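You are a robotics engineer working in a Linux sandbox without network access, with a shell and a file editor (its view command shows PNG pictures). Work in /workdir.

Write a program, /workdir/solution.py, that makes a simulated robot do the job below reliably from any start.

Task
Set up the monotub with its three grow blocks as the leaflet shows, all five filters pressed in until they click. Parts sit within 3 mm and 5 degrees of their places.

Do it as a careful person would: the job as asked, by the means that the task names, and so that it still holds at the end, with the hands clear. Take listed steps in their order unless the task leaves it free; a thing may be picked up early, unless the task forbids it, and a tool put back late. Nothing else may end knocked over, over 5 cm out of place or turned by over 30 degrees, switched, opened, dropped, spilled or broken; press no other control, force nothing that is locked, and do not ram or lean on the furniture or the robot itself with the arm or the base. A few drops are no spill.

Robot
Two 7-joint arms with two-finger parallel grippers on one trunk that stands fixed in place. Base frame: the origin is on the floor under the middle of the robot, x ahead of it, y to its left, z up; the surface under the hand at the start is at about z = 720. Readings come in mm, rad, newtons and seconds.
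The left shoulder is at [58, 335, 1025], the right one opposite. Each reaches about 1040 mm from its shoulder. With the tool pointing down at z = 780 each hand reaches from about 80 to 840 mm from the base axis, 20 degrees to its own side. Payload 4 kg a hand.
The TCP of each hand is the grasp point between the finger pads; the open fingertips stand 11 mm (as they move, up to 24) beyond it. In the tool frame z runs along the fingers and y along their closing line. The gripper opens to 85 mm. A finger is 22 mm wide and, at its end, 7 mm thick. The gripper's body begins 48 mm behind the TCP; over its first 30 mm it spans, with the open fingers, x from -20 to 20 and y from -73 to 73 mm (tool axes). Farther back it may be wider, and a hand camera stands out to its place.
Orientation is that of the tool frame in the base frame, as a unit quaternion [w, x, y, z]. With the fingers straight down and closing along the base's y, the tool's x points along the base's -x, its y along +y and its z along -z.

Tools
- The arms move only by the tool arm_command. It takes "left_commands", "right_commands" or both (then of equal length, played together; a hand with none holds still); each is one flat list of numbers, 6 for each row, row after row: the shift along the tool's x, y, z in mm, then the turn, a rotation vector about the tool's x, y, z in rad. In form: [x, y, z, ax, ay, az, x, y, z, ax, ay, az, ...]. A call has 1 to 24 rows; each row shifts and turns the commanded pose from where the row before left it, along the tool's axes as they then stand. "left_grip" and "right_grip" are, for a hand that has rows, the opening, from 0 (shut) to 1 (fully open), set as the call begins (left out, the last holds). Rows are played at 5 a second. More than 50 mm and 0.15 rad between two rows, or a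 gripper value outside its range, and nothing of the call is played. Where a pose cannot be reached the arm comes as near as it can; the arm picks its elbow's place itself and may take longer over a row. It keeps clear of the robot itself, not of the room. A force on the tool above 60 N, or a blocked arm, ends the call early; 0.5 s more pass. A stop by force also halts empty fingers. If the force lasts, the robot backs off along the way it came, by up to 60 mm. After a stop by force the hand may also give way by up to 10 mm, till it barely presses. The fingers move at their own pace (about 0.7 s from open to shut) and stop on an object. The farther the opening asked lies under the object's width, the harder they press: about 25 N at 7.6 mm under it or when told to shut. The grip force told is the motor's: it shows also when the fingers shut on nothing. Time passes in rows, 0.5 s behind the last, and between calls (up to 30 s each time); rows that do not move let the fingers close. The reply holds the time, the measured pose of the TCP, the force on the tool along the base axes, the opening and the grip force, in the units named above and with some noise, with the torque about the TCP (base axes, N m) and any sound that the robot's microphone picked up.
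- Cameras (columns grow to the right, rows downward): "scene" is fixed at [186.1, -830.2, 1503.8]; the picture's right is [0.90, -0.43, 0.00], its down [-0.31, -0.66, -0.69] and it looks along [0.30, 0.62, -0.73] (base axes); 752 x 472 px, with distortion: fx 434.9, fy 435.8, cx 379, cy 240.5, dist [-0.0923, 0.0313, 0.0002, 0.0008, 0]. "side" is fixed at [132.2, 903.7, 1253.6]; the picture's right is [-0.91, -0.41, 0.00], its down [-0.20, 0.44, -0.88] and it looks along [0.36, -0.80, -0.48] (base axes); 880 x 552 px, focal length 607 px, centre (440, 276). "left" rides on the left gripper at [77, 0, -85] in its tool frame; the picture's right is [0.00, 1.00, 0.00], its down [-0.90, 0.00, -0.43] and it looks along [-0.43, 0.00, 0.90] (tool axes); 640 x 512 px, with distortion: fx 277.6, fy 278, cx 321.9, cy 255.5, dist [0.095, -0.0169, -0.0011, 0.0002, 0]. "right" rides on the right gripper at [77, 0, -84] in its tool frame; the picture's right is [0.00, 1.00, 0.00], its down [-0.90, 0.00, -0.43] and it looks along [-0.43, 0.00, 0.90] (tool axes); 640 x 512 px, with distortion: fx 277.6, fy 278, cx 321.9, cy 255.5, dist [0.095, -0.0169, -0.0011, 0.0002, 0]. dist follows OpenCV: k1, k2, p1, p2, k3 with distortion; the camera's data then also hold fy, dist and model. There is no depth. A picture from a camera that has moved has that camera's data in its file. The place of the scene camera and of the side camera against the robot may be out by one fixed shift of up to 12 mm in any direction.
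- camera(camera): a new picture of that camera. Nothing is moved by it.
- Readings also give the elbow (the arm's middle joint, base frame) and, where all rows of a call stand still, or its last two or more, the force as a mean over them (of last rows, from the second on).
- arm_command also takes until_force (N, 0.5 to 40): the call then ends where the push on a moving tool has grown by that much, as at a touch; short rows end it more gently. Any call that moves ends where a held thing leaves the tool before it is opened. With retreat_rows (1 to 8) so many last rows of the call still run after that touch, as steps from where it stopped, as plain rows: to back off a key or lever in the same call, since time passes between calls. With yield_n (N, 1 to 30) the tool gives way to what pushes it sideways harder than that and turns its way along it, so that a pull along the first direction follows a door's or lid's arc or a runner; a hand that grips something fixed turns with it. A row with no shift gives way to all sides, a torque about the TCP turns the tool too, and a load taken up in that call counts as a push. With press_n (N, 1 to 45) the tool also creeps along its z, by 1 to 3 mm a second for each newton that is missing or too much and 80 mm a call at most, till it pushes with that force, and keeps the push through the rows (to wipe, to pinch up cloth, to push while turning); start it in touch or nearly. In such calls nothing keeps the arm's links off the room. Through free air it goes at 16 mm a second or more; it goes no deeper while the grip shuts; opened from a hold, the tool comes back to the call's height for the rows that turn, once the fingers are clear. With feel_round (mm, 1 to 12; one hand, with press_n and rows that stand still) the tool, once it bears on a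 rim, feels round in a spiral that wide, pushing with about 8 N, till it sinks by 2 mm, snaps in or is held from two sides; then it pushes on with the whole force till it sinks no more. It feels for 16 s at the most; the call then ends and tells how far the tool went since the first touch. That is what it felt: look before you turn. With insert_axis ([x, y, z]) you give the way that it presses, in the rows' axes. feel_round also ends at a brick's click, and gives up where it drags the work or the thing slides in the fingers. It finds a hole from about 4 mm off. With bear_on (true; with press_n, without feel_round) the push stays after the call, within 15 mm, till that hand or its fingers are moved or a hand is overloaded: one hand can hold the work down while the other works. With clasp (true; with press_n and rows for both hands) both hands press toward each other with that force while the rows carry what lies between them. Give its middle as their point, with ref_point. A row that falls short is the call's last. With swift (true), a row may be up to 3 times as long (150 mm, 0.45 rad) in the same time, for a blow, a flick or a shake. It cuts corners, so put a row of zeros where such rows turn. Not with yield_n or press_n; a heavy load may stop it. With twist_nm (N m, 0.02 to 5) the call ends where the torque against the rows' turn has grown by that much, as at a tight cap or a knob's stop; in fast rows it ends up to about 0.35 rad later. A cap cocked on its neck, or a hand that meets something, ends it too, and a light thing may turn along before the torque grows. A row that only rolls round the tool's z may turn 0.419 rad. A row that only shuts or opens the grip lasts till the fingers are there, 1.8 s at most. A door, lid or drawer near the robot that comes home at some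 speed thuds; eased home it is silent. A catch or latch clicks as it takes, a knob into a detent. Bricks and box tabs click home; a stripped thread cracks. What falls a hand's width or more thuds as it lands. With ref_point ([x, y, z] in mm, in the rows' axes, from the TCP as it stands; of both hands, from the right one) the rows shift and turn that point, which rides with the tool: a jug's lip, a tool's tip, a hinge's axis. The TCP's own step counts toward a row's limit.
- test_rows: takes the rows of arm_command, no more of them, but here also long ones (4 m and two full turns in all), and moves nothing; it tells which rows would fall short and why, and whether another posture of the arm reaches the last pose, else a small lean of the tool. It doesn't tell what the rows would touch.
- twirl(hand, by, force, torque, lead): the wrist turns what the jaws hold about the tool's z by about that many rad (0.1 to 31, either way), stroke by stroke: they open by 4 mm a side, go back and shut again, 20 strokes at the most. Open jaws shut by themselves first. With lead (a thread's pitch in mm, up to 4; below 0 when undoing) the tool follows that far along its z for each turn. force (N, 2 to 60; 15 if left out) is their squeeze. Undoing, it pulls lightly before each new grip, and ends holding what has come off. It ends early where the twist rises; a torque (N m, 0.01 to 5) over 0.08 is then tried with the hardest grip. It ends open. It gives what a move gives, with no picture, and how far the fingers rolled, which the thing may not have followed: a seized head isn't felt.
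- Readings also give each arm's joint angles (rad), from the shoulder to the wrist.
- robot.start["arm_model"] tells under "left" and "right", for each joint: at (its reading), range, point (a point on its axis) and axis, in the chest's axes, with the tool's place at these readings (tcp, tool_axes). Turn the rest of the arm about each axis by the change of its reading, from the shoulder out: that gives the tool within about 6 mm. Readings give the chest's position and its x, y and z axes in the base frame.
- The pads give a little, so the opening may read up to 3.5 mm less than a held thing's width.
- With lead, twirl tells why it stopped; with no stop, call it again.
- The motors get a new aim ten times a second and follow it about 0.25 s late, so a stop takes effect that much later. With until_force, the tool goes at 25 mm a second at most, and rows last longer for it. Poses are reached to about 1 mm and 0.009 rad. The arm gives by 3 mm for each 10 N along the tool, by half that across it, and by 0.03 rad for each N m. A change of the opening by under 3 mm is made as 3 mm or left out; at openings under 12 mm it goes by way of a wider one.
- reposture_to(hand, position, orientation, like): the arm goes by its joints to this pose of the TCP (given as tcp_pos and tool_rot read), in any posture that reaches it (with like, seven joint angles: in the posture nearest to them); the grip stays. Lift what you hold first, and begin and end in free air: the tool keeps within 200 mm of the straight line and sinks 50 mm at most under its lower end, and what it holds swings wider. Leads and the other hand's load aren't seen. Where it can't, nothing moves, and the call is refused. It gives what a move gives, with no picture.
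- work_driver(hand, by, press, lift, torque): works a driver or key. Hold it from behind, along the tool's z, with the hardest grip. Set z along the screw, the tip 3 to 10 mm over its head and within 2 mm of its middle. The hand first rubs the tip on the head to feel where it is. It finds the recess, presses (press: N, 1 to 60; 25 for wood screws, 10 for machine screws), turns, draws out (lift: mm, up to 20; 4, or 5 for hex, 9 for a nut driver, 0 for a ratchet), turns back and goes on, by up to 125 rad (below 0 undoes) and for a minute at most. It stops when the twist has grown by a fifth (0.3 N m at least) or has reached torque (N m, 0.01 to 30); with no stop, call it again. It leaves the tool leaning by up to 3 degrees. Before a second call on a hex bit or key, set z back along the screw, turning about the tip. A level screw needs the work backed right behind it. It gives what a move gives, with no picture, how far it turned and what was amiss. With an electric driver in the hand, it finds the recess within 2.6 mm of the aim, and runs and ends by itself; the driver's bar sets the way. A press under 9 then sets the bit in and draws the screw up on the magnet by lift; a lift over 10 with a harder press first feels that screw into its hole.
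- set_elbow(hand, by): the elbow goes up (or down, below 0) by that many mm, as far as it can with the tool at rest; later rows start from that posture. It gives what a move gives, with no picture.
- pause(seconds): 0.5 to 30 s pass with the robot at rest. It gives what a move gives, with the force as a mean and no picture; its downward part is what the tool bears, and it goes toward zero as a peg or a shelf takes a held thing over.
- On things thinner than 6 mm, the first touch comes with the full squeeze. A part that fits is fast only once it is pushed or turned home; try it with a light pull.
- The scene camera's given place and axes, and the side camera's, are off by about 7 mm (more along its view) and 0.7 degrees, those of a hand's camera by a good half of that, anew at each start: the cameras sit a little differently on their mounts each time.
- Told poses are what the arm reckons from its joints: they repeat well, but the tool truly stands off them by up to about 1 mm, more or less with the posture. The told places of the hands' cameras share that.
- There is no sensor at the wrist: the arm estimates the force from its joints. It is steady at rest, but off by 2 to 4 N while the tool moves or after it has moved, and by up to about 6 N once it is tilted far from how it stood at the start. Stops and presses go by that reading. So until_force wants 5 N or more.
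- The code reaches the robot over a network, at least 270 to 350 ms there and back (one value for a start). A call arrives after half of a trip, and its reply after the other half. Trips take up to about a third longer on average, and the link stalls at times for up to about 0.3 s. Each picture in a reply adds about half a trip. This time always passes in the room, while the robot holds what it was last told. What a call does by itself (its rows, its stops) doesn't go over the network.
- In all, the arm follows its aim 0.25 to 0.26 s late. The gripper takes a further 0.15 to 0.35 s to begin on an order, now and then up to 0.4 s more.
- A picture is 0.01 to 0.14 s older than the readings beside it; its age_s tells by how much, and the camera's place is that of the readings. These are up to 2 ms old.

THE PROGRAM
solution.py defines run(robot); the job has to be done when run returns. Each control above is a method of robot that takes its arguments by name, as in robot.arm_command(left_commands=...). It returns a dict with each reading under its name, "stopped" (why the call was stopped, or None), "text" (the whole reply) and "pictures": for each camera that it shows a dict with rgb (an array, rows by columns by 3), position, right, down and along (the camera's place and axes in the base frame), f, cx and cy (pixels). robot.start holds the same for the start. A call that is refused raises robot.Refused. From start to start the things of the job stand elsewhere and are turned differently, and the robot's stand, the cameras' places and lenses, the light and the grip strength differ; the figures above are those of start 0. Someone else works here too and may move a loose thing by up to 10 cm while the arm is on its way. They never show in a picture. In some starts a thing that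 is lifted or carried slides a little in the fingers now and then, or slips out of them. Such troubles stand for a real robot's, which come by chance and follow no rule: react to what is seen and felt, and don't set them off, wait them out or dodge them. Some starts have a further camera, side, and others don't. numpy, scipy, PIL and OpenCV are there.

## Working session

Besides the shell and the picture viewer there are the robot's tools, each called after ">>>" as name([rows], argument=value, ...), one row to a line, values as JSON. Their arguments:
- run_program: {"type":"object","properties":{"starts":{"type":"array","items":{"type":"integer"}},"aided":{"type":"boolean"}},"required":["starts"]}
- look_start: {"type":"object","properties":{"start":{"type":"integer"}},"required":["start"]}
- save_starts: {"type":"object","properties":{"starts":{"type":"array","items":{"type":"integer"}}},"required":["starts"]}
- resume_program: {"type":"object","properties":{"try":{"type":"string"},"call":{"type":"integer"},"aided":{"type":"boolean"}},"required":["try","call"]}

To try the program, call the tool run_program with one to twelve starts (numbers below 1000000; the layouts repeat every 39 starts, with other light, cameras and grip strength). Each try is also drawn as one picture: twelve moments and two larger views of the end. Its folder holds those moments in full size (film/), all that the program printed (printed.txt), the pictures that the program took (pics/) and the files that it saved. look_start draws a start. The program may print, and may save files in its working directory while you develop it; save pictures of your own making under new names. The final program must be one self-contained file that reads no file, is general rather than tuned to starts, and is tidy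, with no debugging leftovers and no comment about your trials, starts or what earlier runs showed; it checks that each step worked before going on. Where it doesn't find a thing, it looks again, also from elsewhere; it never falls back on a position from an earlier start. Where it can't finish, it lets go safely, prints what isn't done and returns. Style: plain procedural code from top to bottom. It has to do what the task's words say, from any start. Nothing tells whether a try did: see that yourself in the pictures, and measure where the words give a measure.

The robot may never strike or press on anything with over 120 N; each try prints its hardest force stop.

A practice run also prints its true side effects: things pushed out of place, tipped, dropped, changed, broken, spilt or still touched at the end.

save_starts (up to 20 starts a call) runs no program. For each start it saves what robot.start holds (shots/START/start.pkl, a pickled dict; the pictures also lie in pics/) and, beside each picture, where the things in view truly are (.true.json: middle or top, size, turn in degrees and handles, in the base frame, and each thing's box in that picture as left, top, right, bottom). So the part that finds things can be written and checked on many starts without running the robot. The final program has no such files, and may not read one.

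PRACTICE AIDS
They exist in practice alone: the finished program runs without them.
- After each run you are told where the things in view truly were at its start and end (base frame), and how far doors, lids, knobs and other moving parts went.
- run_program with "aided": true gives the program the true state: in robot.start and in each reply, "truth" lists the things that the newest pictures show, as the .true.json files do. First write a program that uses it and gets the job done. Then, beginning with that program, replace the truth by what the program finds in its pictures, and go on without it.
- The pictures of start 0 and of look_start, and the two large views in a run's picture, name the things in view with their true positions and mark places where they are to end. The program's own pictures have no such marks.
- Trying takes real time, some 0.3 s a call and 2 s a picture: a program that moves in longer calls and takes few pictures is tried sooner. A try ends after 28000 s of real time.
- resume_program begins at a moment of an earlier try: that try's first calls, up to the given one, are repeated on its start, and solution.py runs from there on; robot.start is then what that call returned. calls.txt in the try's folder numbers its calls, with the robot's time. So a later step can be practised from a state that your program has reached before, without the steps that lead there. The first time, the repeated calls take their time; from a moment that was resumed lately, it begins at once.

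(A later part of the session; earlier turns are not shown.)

View /workdir/tmp/sheet0.png

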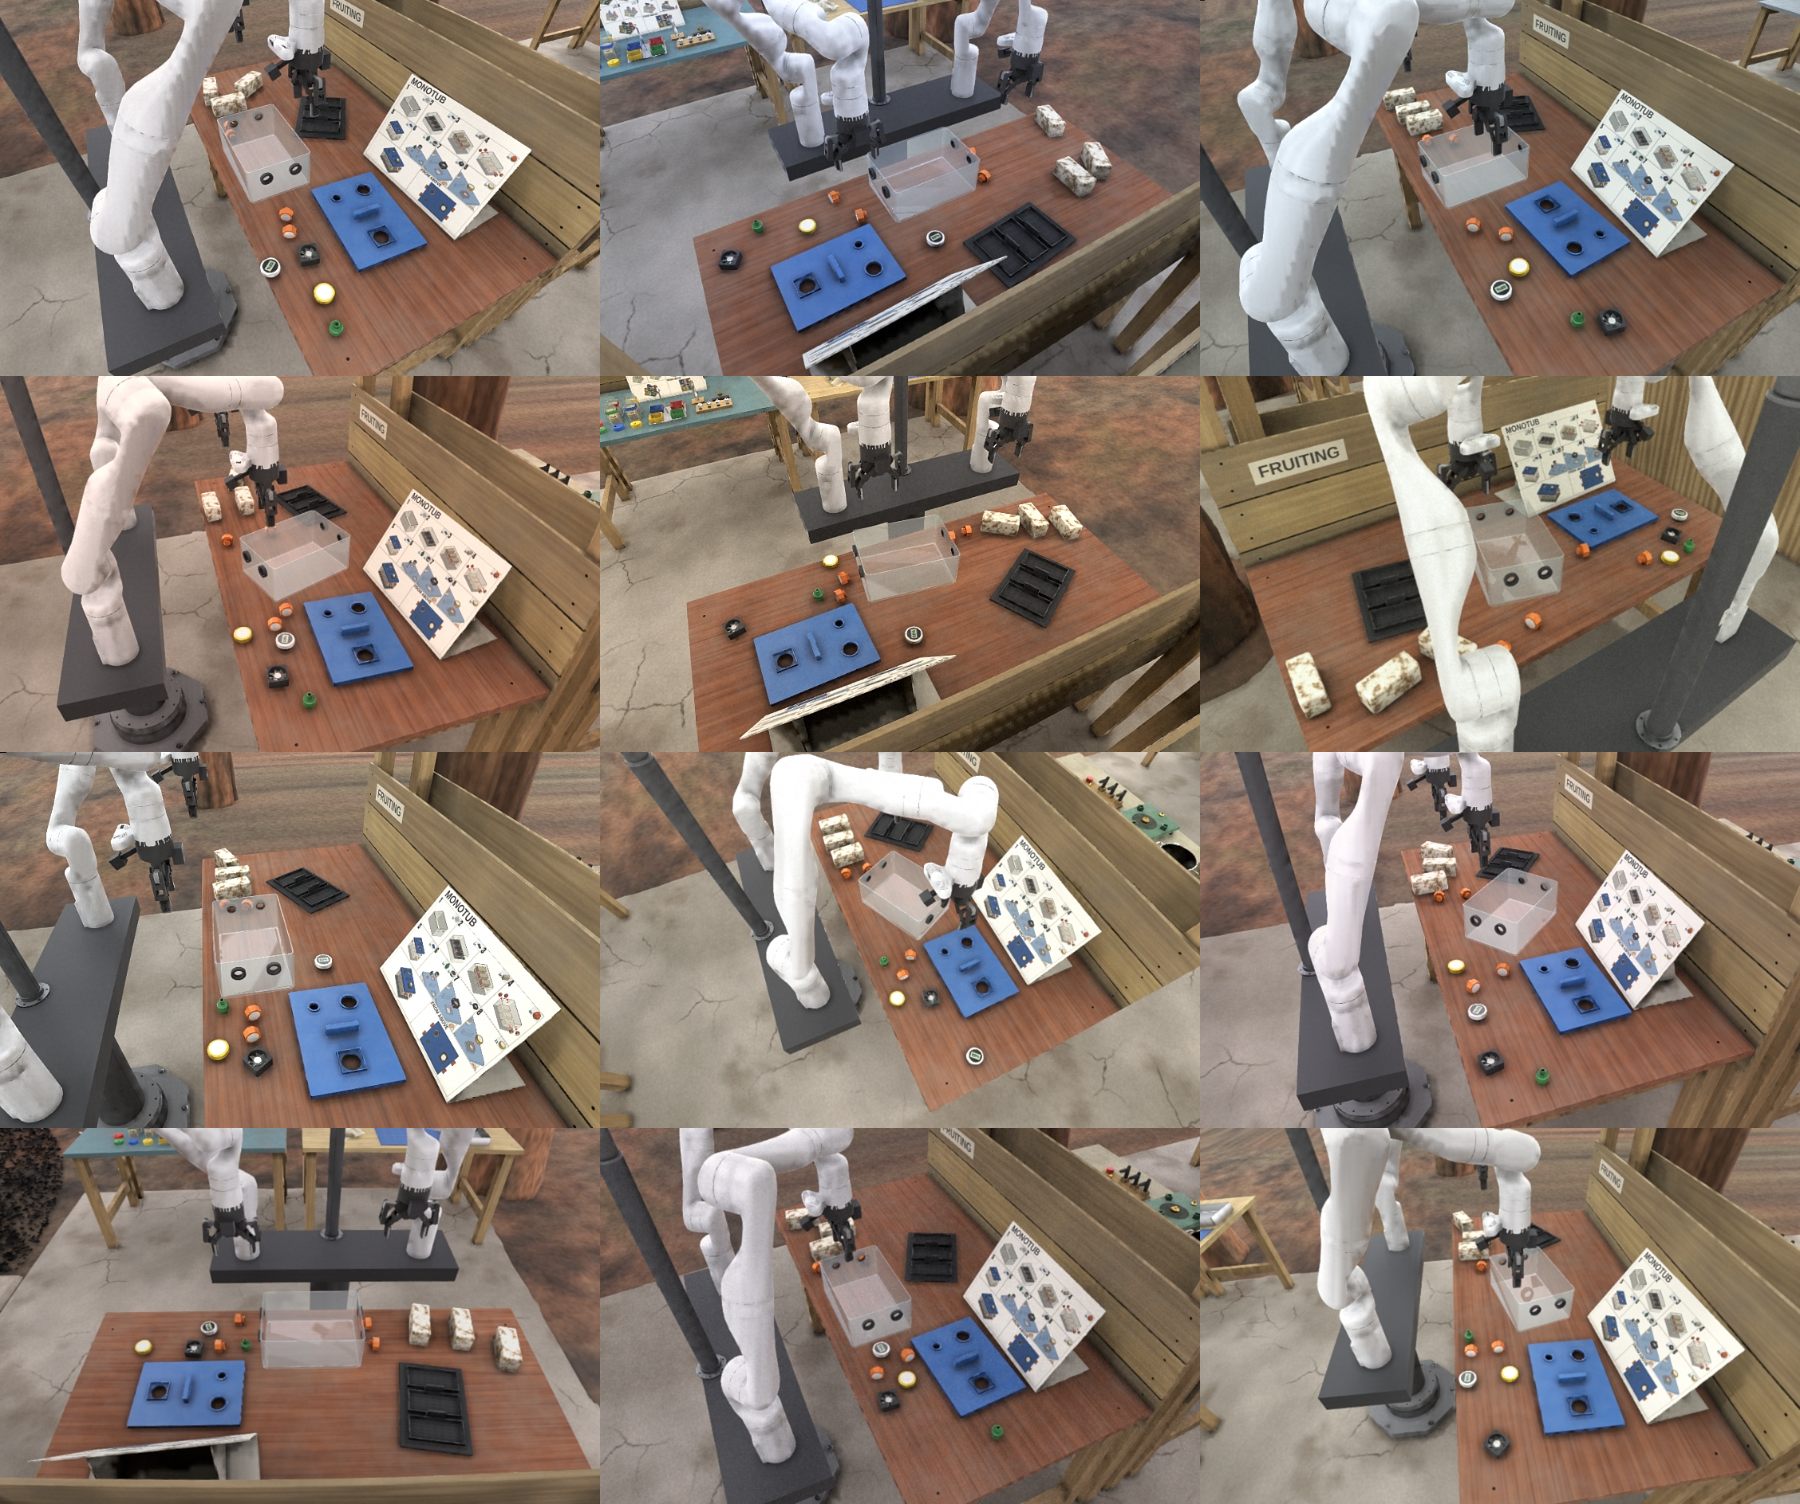

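```bash
cd /workdir; grep -ho '{"name": "leaflet[^}]*}' shots/*/pics/*.true.json; cat > lib0.py <<'E'
import numpy as np, cv2, pickle
from scipy.spatial.transform import Rotation as Rot

def q2R(q):
    return Rot.from_quat([q[1],q[2],q[3],q[0]]).as_matrix()
DOWN=np.diag([-1.,1,-1])
def Rz(a): return Rot.from_euler('z',a,degrees=True).as_matrix()
def Ry(a): return Rot.from_euler('y',a,degrees=True).as_matrix()
def Rx(a): return Rot.from_euler('x',a,degrees=True).as_matrix()
S={}
def init(robot):
    S['r']=robot; S['last']=robot.start
def pose(h):
    l=S['last']; return np.array(l[h+'_tcp_pos'],float), q2R(l[h+'_tool_rot'])
def rows_to(p0,R0,p1,R1,step=45,turn=0.14):
    rv=Rot.from_matrix(R0.T@R1).as_rotvec()
    n=max(1,int(np.ceil(max(np.linalg.norm(p1-p0)/step,np.linalg.norm(rv)/turn))))
    rows=[];R=R0
    for i in range(n):
        rows.append(list(R.T@((p1-p0)/n))+list(rv/n))
        R=R@Rot.from_rotvec(rv/n).as_matrix()
    return rows
def play(h,rows,**kw):
    for i in range(0,len(rows),24):
        r=S['r'].arm_command(**{h+'_commands':[float(v) for row in rows[i:i+24] for v in row]},**kw)
        S['last']=r
        if r['stopped']: print('STOP',r['stopped']); break
    return r
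def move(h,p,R=None,**kw):
    p0,R0=pose(h)
    R=R0 if R is None else R
    r=play(h,rows_to(p0,R0,np.array(p,float),R),**kw)
    p1,R1=pose(h)
    print(h,'want',np.round(p,1),'got',p1,'rot err',np.round(Rot.from_matrix(R1@R.T).as_rotvec(),3),'t',r['t'])
    return r
E
cat > tmp/e1.py <<'E'
def run(robot):
    init(robot)
    r=move('right',[600,-300,1020],DOWN)
    print(r['text']); print(r.keys(), list(r['pictures']))
    # camera looks along +x, 30 deg down
    R=Ry(-34.5)@DOWN
    look=R@np.array([-.43,0,.9]); print(look)
    def cam_at(c):
        p=np.array(c)-R@np.array([77,0,-85.])
        move('right',p,R)
        r=robot.camera(camera='right')
        return r
    r=cam_at([600,-300,1030]); print(r['text']); print(r.keys())
    for y in (-200,-300,-400):
        cam_at([700,y,1020])
    for y in (-400,-300,-200):
        cam_at([650,y,920])
E
cat lib0.py tmp/e1.py > solution.py
```

```text
{"name": "leaflet", "centre": [880.0, -408.0, 853.0], "size": [420.0, 193.0, 265.0], "yaw": -88.0, "tilt": 0, "foot_top_z": [720.0, 985.0], "box": [-15, 340, 119, 442]}
{"name": "leaflet", "centre": [880.0, -408.0, 853.0], "size": [420.0, 193.0, 265.0], "yaw": -88.0, "tilt": 0, "foot_top_z": [720.0, 985.0], "box": [85, 341, 443, 523]}
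{"name": "leaflet", "centre": [880.0, -408.0, 853.0], "size": [420.0, 193.0, 265.0], "yaw": -88.0, "tilt": 0, "foot_top_z": [720.0, 985.0], "box": [252, 321, 511, 490]}
{"name": "leaflet", "centre": [880.0, -408.0, 853.0], "size": [420.0, 193.0, 265.0], "yaw": -88.0, "tilt": 0, "foot_top_z": [720.0, 985.0], "box": [517, 184, 688, 370]}
{"name": "leaflet", "centre": [879.0, -429.0, 853.0], "size": [420.0, 193.0, 265.0], "yaw": -86.0, "tilt": 0, "foot_top_z": [720.0, 985.0], "box": [-19, 341, 155, 528]}
{"name": "leaflet", "centre": [879.0, -429.0, 853.0], "size": [420.0, 193.0, 265.0], "yaw": -86.0, "tilt": 0, "foot_top_z": [720.0, 985.0], "box": [72, 355, 389, 524]}
{"name": "leaflet", "centre": [879.0, -429.0, 853.0], "size": [420.0, 193.0, 265.0], "yaw": -86.0, "tilt": 0, "foot_top_z": [720.0, 985.0], "box": [485, 150, 683, 373]}
{"name": "leaflet", "centre": [879.0, -429.0, 853.0], "size": [420.0, 193.0, 265.0], "yaw": -86.0, "tilt": 0, "foot_top_z": [720.0, 985.0], "box": [576, 165, 843, 394]}
{"name": "leaflet", "centre": [860.0, -301.0, 853.0], "size": [420.0, 193.0, 265.0], "yaw": -88.0, "tilt": 0, "foot_top_z": [720.0, 985.0], "box": [-19, 339, 137, 528]}
{"name": "leaflet", "centre": [860.0, -301.0, 853.0], "size": [420.0, 193.0, 265.0], "yaw": -88.0, "tilt": 0, "foot_top_z": [720.0, 985.0], "box": [-18, 322, 326, 528]}
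{"name": "leaflet", "centre": [860.0, -301.0, 853.0], "size": [420.0, 193.0, 265.0], "yaw": -88.0, "tilt": 0, "foot_top_z": [720.0, 985.0], "box": [465, 131, 637, 340]}
{"name": "leaflet", "centre": [860.0, -301.0, 853.0], "size": [420.0, 193.0, 265.0], "yaw": -88.0, "tilt": 0, "foot_top_z": [720.0, 985.0], "box": [309, 127, 430, 247]}
{"name": "leaflet", "centre": [826.0, -448.0, 853.0], "size": [420.0, 193.0, 265.0], "yaw": -87.0, "tilt": 0, "foot_top_z": [720.0, 985.0], "box": [-15, 298, 147, 447]}
{"name": "leaflet", "centre": [826.0, -448.0, 853.0], "size": [420.0, 193.0, 265.0], "yaw": -87.0, "tilt": 0, "foot_top_z": [720.0, 985.0], "box": [71, 321, 447, 524]}
{"name": "leaflet", "centre": [826.0, -448.0, 853.0], "size": [420.0, 193.0, 265.0], "yaw": -87.0, "tilt": 0, "foot_top_z": [720.0, 985.0], "box": [368, 29, 521, 178]}
{"name": "leaflet", "centre": [826.0, -448.0, 853.0], "size": [420.0, 193.0, 265.0], "yaw": -87.0, "tilt": 0, "foot_top_z": [720.0, 985.0], "box": [528, 149, 830, 455]}
{"name": "leaflet", "centre": [835.0, -383.0, 853.0], "size": [420.0, 193.0, 265.0], "yaw": -92.0, "tilt": 0, "foot_top_z": [720.0, 985.0], "box": [-15, 321, 144, 433]}
{"name": "leaflet", "centre": [835.0, -383.0, 853.0], "size": [420.0, 193.0, 265.0], "yaw": -92.0, "tilt": 0, "foot_top_z": [720.0, 985.0], "box": [185, 307, 491, 518]}
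{"name": "leaflet", "centre": [835.0, -383.0, 853.0], "size": [420.0, 193.0, 265.0], "yaw": -92.0, "tilt": 0, "foot_top_z": [720.0, 985.0], "box": [465, 103, 628, 294]}
{"name": "leaflet", "centre": [835.0, -383.0, 853.0], "size": [420.0, 193.0, 265.0], "yaw": -92.0, "tilt": 0, "foot_top_z": [720.0, 985.0], "box": [260, 95, 424, 246]}
```

>>> run_program(starts=[0], aided=true)

```text
start 0: the program ran to its end; ended at 17 s after 15 calls; force stops 0; side effects: none; picture: runs/003_start0/film.png
truly, at the start (base frame, mm): monotub middle [450.0, 0.0, 785.0], turned -90.0 degrees; drain grid middle [756.0, 162.0, 740.0], turned 58.0 degrees; grow block middle [412.0, 497.0, 750.0], turned 166.0 degrees; grow block middle [574.0, 477.0, 750.0], turned -55.0 degrees; grow block middle [448.0, 364.0, 750.0], turned -91.0 degrees; monotub lid middle [629.0, -335.0, 740.0], turned -94.0 degrees; humidity gauge middle [316.0, -377.0, 733.0], turned -142.0 degrees; mist nozzle middle [386.0, -586.0, 742.0], turned -163.0 degrees; air fan middle [421.0, -381.0, 732.0], turned 77.0 degrees; vent filter middle [410.0, 236.0, 738.0], turned -24.0 degrees; vent filter middle [398.0, 183.0, 738.0], turned -22.0 degrees; vent filter middle [408.0, -294.0, 738.0], turned -58.0 degrees; vent filter middle [425.0, -234.0, 738.0], turned -60.0 degrees; fan filter middle [405.0, -496.0, 729.0], turned 117.0 degrees
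truly, at the end (base frame, mm): monotub middle [450.0, 0.0, 785.0], turned -90.0 degrees; drain grid middle [756.0, 162.0, 740.0], turned 58.0 degrees; grow block middle [412.0, 497.0, 750.0], turned 166.0 degrees; grow block middle [574.0, 477.0, 750.0], turned -55.0 degrees; grow block middle [448.0, 364.0, 750.0], turned -91.0 degrees; monotub lid middle [629.0, -335.0, 740.0], turned -94.0 degrees; humidity gauge middle [316.0, -377.0, 733.0], turned -142.0 degrees; mist nozzle middle [386.0, -586.0, 742.0], turned -163.0 degrees; air fan middle [421.0, -381.0, 732.0], turned 77.0 degrees; vent filter middle [410.0, 236.0, 738.0], turned -24.0 degrees; vent filter middle [398.0, 183.0, 738.0], turned -22.0 degrees; vent filter middle [408.0, -294.0, 738.0], turned -58.0 degrees; vent filter middle [425.0, -234.0, 738.0], turned -60.0 degrees; fan filter middle [405.0, -496.0, 729.0], turned 117.0 degrees; leaflet middle [888.0, -300.0, 853.0], turned -86.0 degrees
right want [ 600 -300 1020] got [ 599.9 -299.8 1019.5] rot err [0.004 0.002 0.002] t 1.6
t: 1.6
left_tcp_pos: [479.4, 256.7, 1063.5]
left_tool_rot: [0.0, -0.001, 1.0, 0.0]
left_contact_force: [-0.3, -0.6, -0.2]
left_torque: [0.06, -0.02, 0.07]
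left_grip_width: 85.1
left_grip_force: 0.1
left_joint angles: [-0.415, 0.401, -0.876, 1.449, 0.309, 1.435, 2.677]
left_elbow: [203.0, 402.1, 1414.1]
right_tcp_pos: [599.9, -299.8, 1019.5]
right_tool_rot: [-0.001, -0.001, 1.0, 0.002]
right_contact_force: [2.2, 2.1, -0.2]
right_torque: [-0.29, 0.12, 0.14]
right_grip_width: 85.1
right_grip_force: 0.2
right_joint angles: [-0.316, 0.693, -0.773, 1.122, 0.461, 1.492, 2.777]
right_elbow: [310.2, -418.9, 1351.0]
right joints allow a turn about the tool's z of: [6.283, -0.524]
chest position: [0.1, 0.1, 1024.8]
chest axes: [[1.0, 0.0, 0.0], [0.0, 1.0, 0.0], [0.0, 0.0, 1.0]]
dict_keys(['stopped', 'text', 't', 'left_tcp_pos', 'left_tool_rot', 'left_contact_force', 'left_torque', 'left_grip_width', 'left_grip_force', 'left_joint angles', 'left_elbow', 'right_tcp_pos', 'right_tool_rot', 'right_contact_force', 'right_torque', 'right_grip_width', 'right_grip_force', 'right_joint angles', 'right_elbow', "right joints allow a turn about the tool's z of", 'chest position', 'chest axes', 'truth', 'pictures']) []
[ 0.86413987  0.         -0.49815889]
right want [ 711.6 -300.  1003.6] got [ 711.7 -301.1 1005.2] rot err [-0.006 -0.001 -0.006] t 3.5
taken
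dict_keys(['stopped', 'text', 'taken', 'truth', 'pictures'])
right want [ 811.6 -200.   993.6] got [ 811.7 -199.5  993.4] rot err [-0.004 -0.001  0.001] t 5.6
right want [ 811.6 -300.   993.6] got [ 811.  -299.6  993. ] rot err [ 0.002 -0.003  0.001] t 7.6
right want [ 811.6 -400.   993.6] got [ 812.  -399.2  992.7] rot err [ 0.006 -0.001  0.002] t 9.6
right want [ 761.6 -400.   893.6] got [ 761.4 -400.9  894.9] rot err [ 0.003 -0.003  0.003] t 11.5
right want [ 761.6 -300.   893.6] got [ 761.1 -301.2  890.8] rot err [-0.002  0.005 -0.001] t 14.2
right want [ 761.6 -200.   893.6] got [ 762.6 -199.   895. ] rot err [-0.006 -0.001 -0.002] t 16.8
```

```bash
cd /workdir; ls -R runs/003_start0; cat runs/003_start0/calls.txt | cut -c1-250; python3 -c "
import cv2,glob
for i,f in enumerate(sorted(glob.glob('runs/003_start0/pics/*right.png'))):
    im=cv2.imread(f); im=cv2.rotate(im,cv2.ROTATE_180); cv2.imwrite(f'tmp/leaf{i}.png',cv2.resize(im[100:],None,fx=2.6,fy=2.6,interpolation=cv2.INTER_CUBIC)); print(i,f)
"
```

```text
runs/003_start0:
calls.txt
film
film.png
pics
printed.txt
solution.py

runs/003_start0/film:
00_0s.png
01_0s.png
02_6s.png
03_6s.png
04_6s.png
05_11s.png
06_11s.png
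07_17s.png
08_17s.png
09_17s.png
10_17s.png
11_17s.png

runs/003_start0/pics:
000_left.json
000_left.png
000_right.json
000_right.png
000_scene.json
000_scene.png
000_side.json
000_side.png
003_right.json
003_right.png
006_right.json
006_right.png
008_right.json
008_right.png
010_right.json
010_right.png
013_right.json
013_right.png
015_right.json
015_right.png
018_right.json
018_right.png
1 1.6 s arm_command
2 3.5 s arm_command
3 3.8 s camera
4 5.6 s arm_command
5 5.9 s camera
6 7.6 s arm_command
7 7.9 s camera
8 9.6 s arm_command
9 9.9 s camera
10 11.5 s arm_command
11 11.8 s camera
12 14.2 s arm_command
13 14.5 s camera
14 16.8 s arm_command
15 17.1 s camera
0 runs/003_start0/pics/000_right.png
1 runs/003_start0/pics/003_right.png
2 runs/003_start0/pics/006_right.png
3 runs/003_start0/pics/008_right.png
4 runs/003_start0/pics/010_right.png
5 runs/003_start0/pics/013_right.png
6 runs/003_start0/pics/015_right.png
7 runs/003_start0/pics/018_right.png
```

View /workdir/runs/003_start0/film.png

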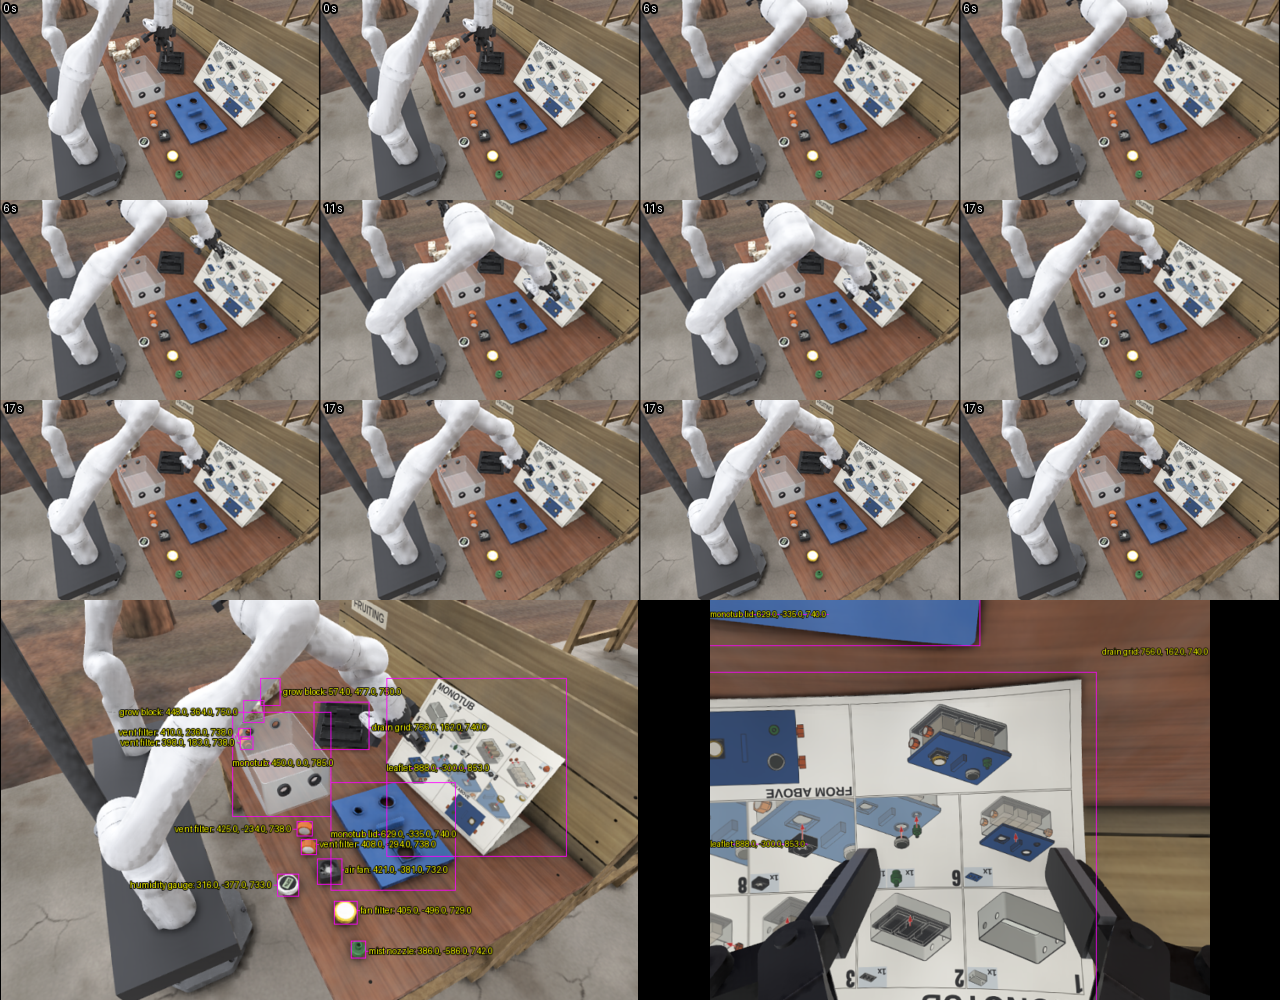

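View /workdir/tmp/leaf3.png

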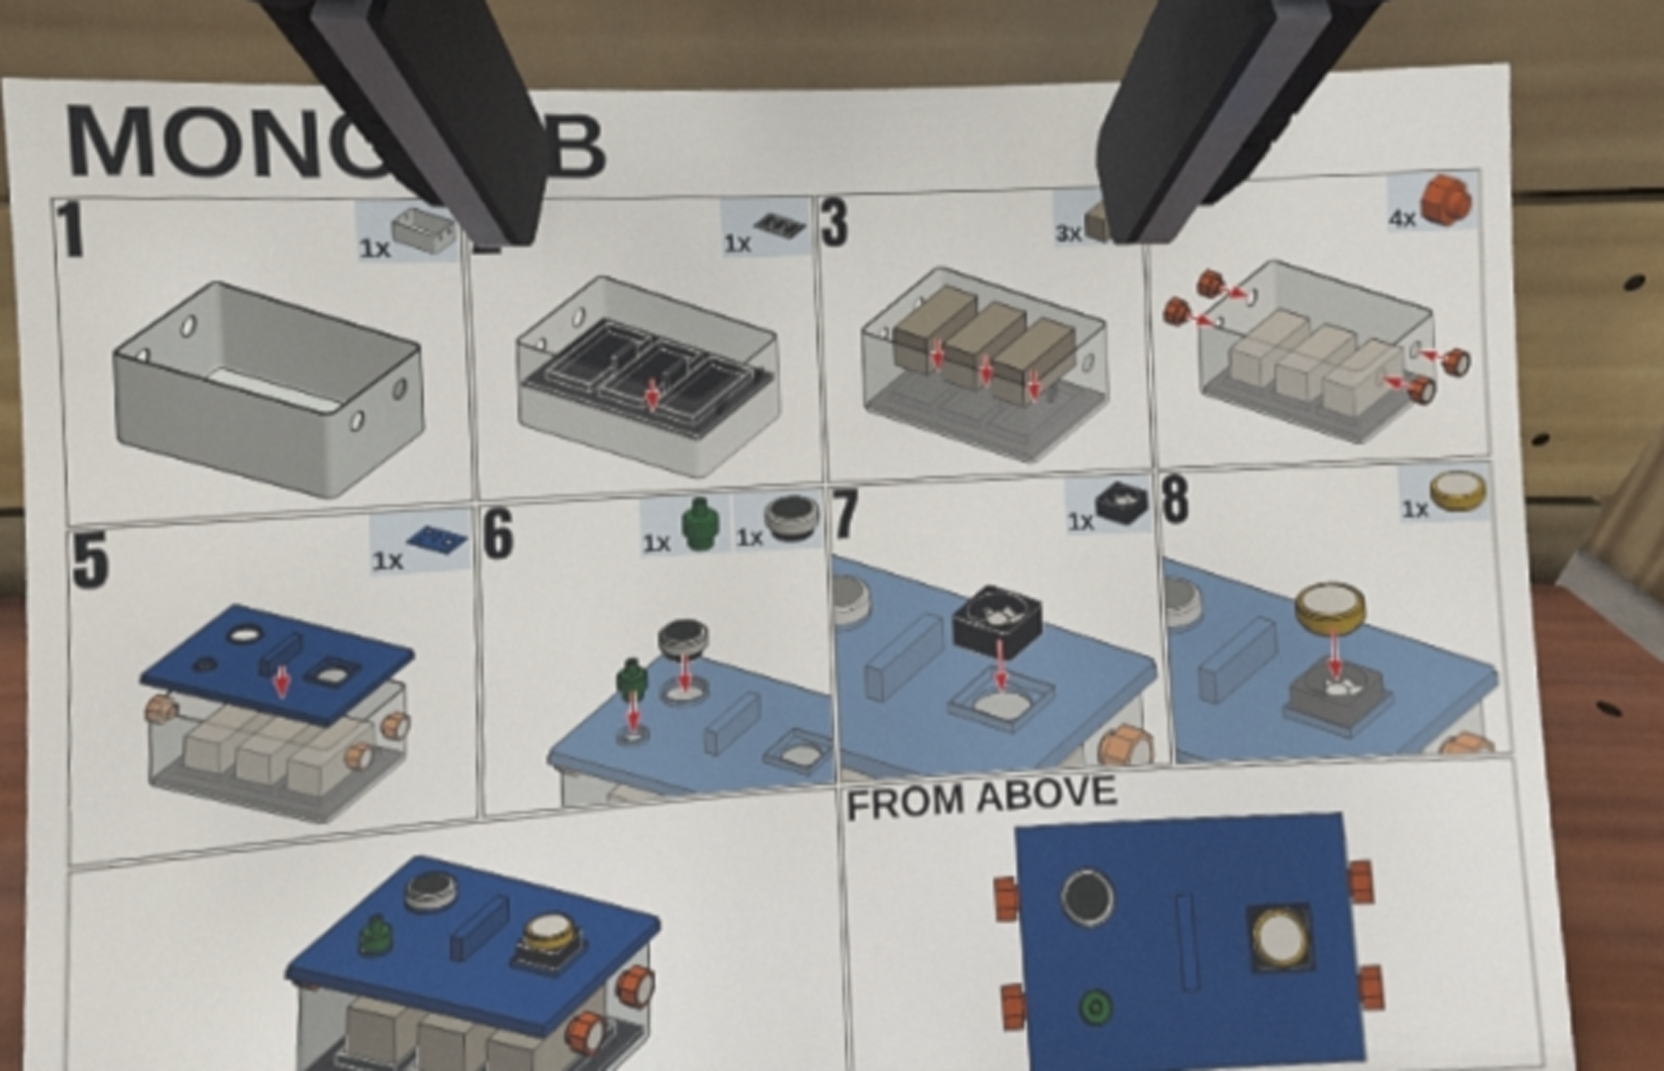

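View /workdir/tmp/leaf4.png

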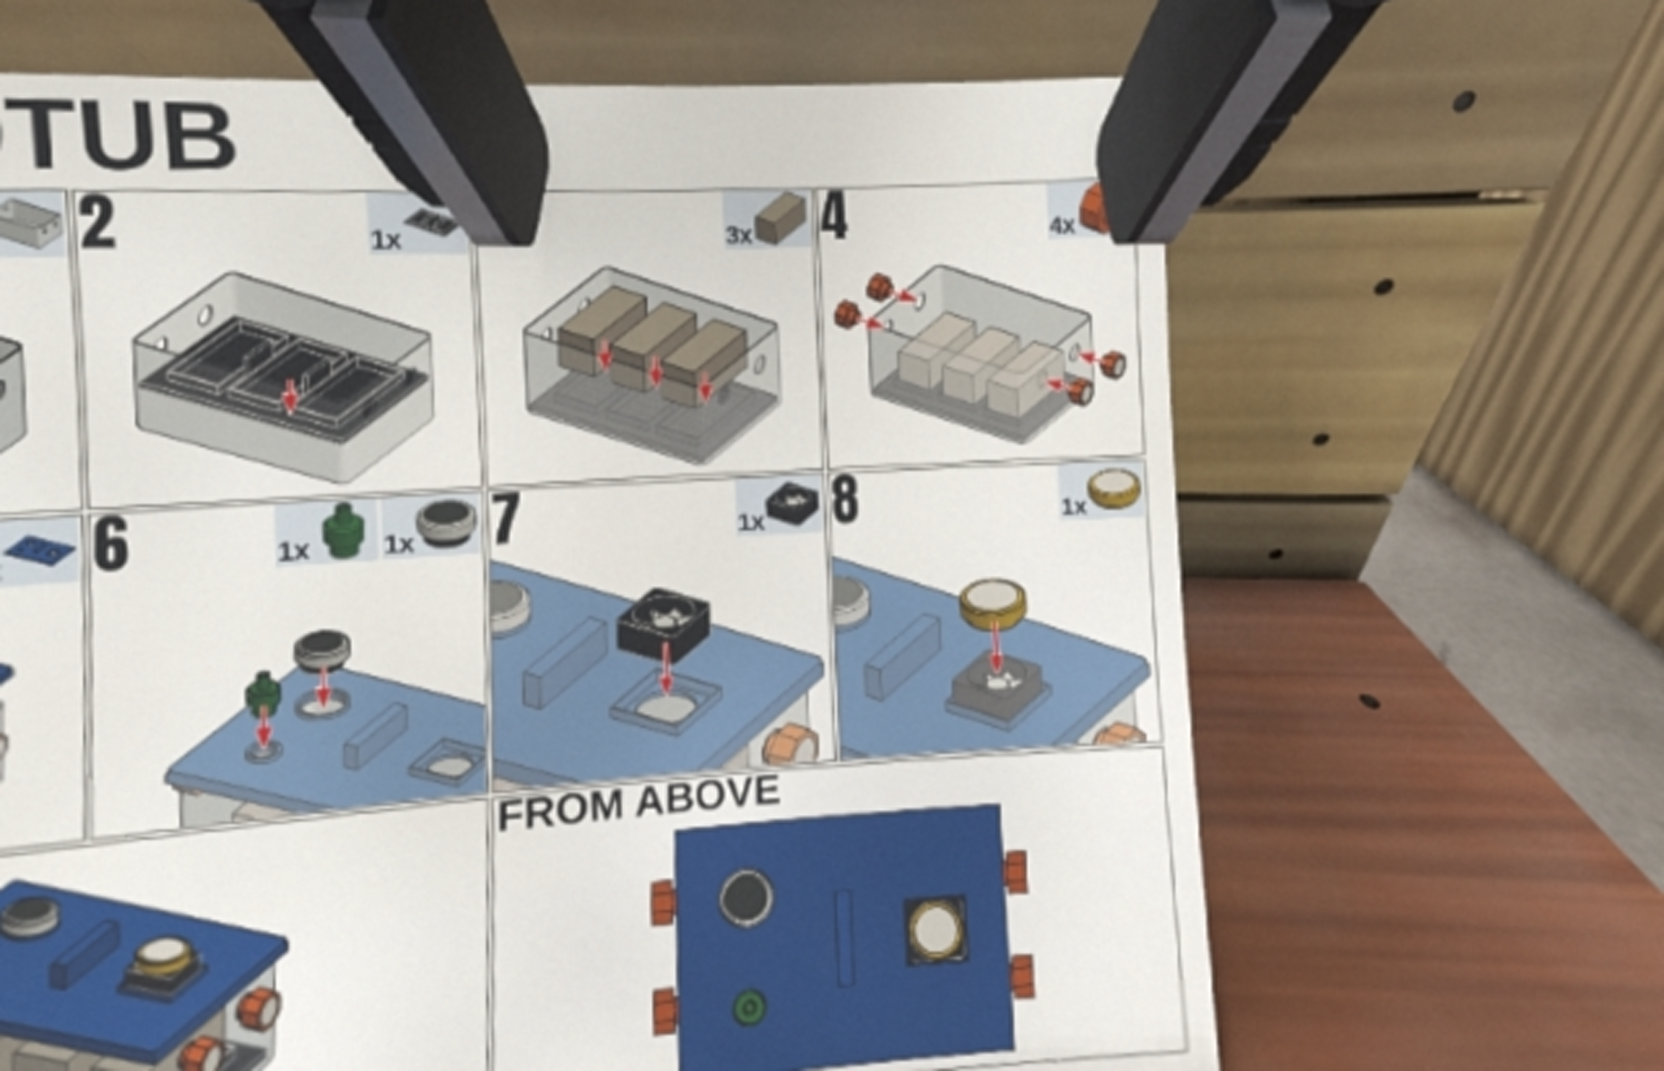

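```bash
cd /workdir; cat > tmp/e2.py <<'E'
YAW={'left':0.,'right':0.}
def tour(h,target,dist,yaw,pitch,via=True):
    # pitch: camera's angle from straight down
    R=Rz(yaw)@Ry(25.5-pitch)@DOWN
    look=R@np.array([-.43,0,.9026])
    p=np.array(target)-dist*look-R@np.array([77,0,-85.])
    p0,R0=pose(h)
    rows=[]
    if via:
        a=np.array([p0[0],p0[1],930.]); b=np.array([p[0],p[1],930.])
        rows+=rows_to(p0,R0,a,Rz(YAW[h])@DOWN)
        m=(YAW[h]+yaw)/2
        rows+=rows_to(a,Rz(YAW[h])@DOWN,(a+b)/2,Rz(m)@DOWN)+rows_to((a+b)/2,Rz(m)@DOWN,b,R)
        play(h,rows)
    YAW[h]=yaw
    move(h,p,R)
    S['r'].pause(seconds=0.5)
    r=S['r'].camera(camera=h)
def run(robot):
    init(robot)
    h='right'
    tour(h,[416,-264,738],170,0,0)
    tour(h,[425,-234,738],125,0,45,False)
    tour(h,[421,-381,738],150,0,0)
    tour(h,[421,-381,738],130,0,50,False)
    tour(h,[405,-496,738],150,0,0)
    tour(h,[405,-496,730],130,0,60,False)
    tour(h,[386,-586,742],160,0,0)
    tour(h,[386,-586,742],130,0,60,False)
    tour(h,[316,-377,740],150,0,0)
    tour(h,[316,-377,735],130,-90,60)
    tour(h,[629,-335,730],260,0,0)
    tour(h,[629,-250,730],170,0,10,False)
    tour(h,[629,-420,730],170,0,10,False)
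    tour(h,[629,-335,730],240,0,55,False)
    tour(h,[450,-145,800],160,-180,10)
    move(h,[450,-450,1000],Rz(-180)@DOWN)
    h='left'
    tour(h,[450,0,850],240,0,0,False)
    tour(h,[700,162,730],260,0,15)
    tour(h,[756,162,730],200,0,50,False)
    tour(h,[448,364,780],170,0,0)
    tour(h,[404,210,738],140,0,25)
    tour(h,[450,145,800],170,270,50)
E
cat lib0.py tmp/e2.py > solution.py
```

```text
(no output)
```

>>> run_program(starts=[0], aided=true)

```text
start 0: the program ran to its end; ended at 141 s after 78 calls; force stops 1, the hardest at 60 N; side effects: none; picture: runs/004_start0/film.png
truly, at the start (base frame, mm): monotub middle [450.0, 0.0, 785.0], turned -90.0 degrees; drain grid middle [756.0, 162.0, 740.0], turned 58.0 degrees; grow block middle [412.0, 497.0, 750.0], turned 166.0 degrees; grow block middle [574.0, 477.0, 750.0], turned -55.0 degrees; grow block middle [448.0, 364.0, 750.0], turned -91.0 degrees; monotub lid middle [629.0, -335.0, 740.0], turned -94.0 degrees; humidity gauge middle [316.0, -377.0, 733.0], turned -142.0 degrees; mist nozzle middle [386.0, -586.0, 742.0], turned -163.0 degrees; air fan middle [421.0, -381.0, 732.0], turned 77.0 degrees; vent filter middle [410.0, 236.0, 738.0], turned -24.0 degrees; vent filter middle [398.0, 183.0, 738.0], turned -22.0 degrees; vent filter middle [408.0, -294.0, 738.0], turned -58.0 degrees; vent filter middle [425.0, -234.0, 738.0], turned -60.0 degrees; fan filter middle [405.0, -496.0, 729.0], turned 117.0 degrees
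truly, at the end (base frame, mm): monotub middle [451.0, -3.0, 785.0], turned -90.0 degrees; drain grid middle [756.0, 162.0, 740.0], turned 58.0 degrees; grow block middle [412.0, 497.0, 750.0], turned 166.0 degrees; grow block middle [574.0, 477.0, 750.0], turned -55.0 degrees; grow block middle [448.0, 364.0, 750.0], turned -91.0 degrees; monotub lid middle [629.0, -335.0, 740.0], turned -94.0 degrees; humidity gauge middle [316.0, -377.0, 733.0], turned -142.0 degrees; mist nozzle middle [386.0, -586.0, 742.0], turned -163.0 degrees; air fan middle [421.0, -381.0, 732.0], turned 77.0 degrees; vent filter middle [410.0, 236.0, 738.0], turned -24.0 degrees; vent filter middle [398.0, 183.0, 738.0], turned -22.0 degrees; vent filter middle [408.0, -294.0, 738.0], turned -58.0 degrees; vent filter middle [425.0, -234.0, 738.0], turned -60.0 degrees; fan filter middle [405.0, -496.0, 729.0], turned 117.0 degrees
right want [ 449.  -264.   798.1] got [ 448.  -263.8  797.7] rot err [0.002 0.007 0.002] t 4.0
right want [ 437.6 -234.   772. ] got [ 438.  -233.7  772.3] rot err [0.002 0.003 0.   ] t 8.7
right want [ 454.  -381.   778.1] got [ 455.  -382.2  777.3] rot err [-0.004  0.003  0.001] t 16.4
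right want [ 426.8 -381.   776.2] got [ 426.7 -380.9  776.8] rot err [ 0.001 -0.002  0.006] t 21.6
right want [ 438.  -496.   778.1] got [ 437.3 -495.9  777.3] rot err [-0.001  0.007 -0.004] t 30.7
right want [ 404.1 -496.   768.6] got [ 404.6 -496.5  770.2] rot err [-0.007  0.004  0.002] t 36.3
right want [ 419.  -586.   792.1] got [ 418.7 -586.1  792. ] rot err [-0.001  0.005  0.006] t 44.4
right want [ 385.1 -586.   780.6] got [ 385.6 -586.4  780.9] rot err [-0.001 -0.003 -0.004] t 49.6
right want [ 349.  -377.   780.1] got [ 348.1 -376.8  779.2] rot err [ 0.002  0.003 -0.002] t 57.8
right want [ 316.  -376.1  773.6] got [ 316.  -376.1  773.7] rot err [-0.006  0.004  0.   ] t 66.1
right want [ 662.  -335.   880.1] got [ 646.1 -337.5  915.8] rot err [-0.007 -0.046 -0.068] t 74.2
right want [ 651.  -250.   794.9] got [ 650.4 -250.2  795.2] rot err [-0.005  0.     0.005] t 77.7
right want [ 651.  -420.   794.9] got [ 651.  -419.3  794.4] rot err [ 0.008  0.    -0.001] t 81.2
right want [ 541.4 -335.   831.7] got [ 541.2 -334.3  831.2] rot err [-0.011 -0.001 -0.005] t 85.8
right want [ 426.2 -145.   855.1] got [ 426.5 -144.9  855. ] rot err [-0.007  0.002  0.005] t 97.0
right want [ 450 -450 1000] got [ 449.1 -450.1  998.5] rot err [ 0.002  0.    -0.002] t 102.0
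left want [483.    0.  980.1] got [481.9  -1.4 979.7] rot err [ 0.004  0.001 -0.001] t 104.1
left want [693.1 162.  883.5] got [693.3 161.6 884.4] rot err [-0.002 -0.001  0.   ] t 110.6
left want [708.2 162.  813.2] got [708.2 162.  813. ] rot err [ 0.004 -0.002  0.001] t 114.6
left want [481.  364.  840.1] got [481.1 363.8 840.4] rot err [-0.     0.003 -0.002] t 121.2
STOP stopped in row 4 (left hand): the force on the tool passed its limit at 60 N (the readings are from after the stop); the commanded pose is now the measured one
left want [421.2 210.  779.2] got [422.2 208.6 817.7] rot err [-0.004  0.003 -0.006] t 127.2
left want [450.  169.8 863.9] got [449.4 169.8 863.5] rot err [-0.003 -0.003 -0.001] t 139.2
```

```bash
cd /workdir; cat > tmp/sheet.py <<'E'
import cv2,sys,numpy as np
def sheet(files,out,cols=3,crop=None,scale=1,rot=False):
    ims=[]
    for f in files:
        im=cv2.imread(f)
        if crop: im=im[crop[1]:crop[3],crop[0]:crop[2]]
        if rot: im=cv2.rotate(im,cv2.ROTATE_180)
        im=cv2.resize(im,None,fx=scale,fy=scale,interpolation=cv2.INTER_CUBIC if scale>1 else cv2.INTER_AREA)
        cv2.putText(im,f.split('/')[-1],(5,18),0,0.55,(0,255,255),1,cv2.LINE_AA)
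        ims.append(im)
    H=max(i.shape[0] for i in ims);W=max(i.shape[1] for i in ims)
    ims=[cv2.copyMakeBorder(i,0,H-i.shape[0],0,W-i.shape[1],0) for i in ims]
    while len(ims)%cols: ims.append(ims[0]*0)
    cv2.imwrite(out,np.vstack([np.hstack(ims[i:i+cols]) for i in range(0,len(ims),cols)]))
E
ls runs/004_start0/pics/*.png | xargs -n1 basename | tr '\n' ' '; python3 -c "
import sys,glob; sys.path.insert(0,'tmp')
from sheet import sheet
f=[x for x in sorted(glob.glob('runs/004_start0/pics/*.png')) if '/000_' not in x]
sheet(f[:10],'tmp/a.png',4,(220,150,420,350),2.2,True)
sheet(f[10:16],'tmp/b.png',3,None,1,True)
sheet(f[16:],'tmp/c.png',3,None,1,True)
"
```

```text
000_left.png 000_right.png 000_scene.png 000_side.png 005_right.png 008_right.png 013_right.png 017_right.png 022_right.png 026_right.png 031_right.png 035_right.png 040_right.png 045_right.png 050_right.png 054_right.png 057_right.png 061_right.png 067_right.png 072_left.png 077_left.png 081_left.png 086_left.png 090_left.png 096_left.png 
```

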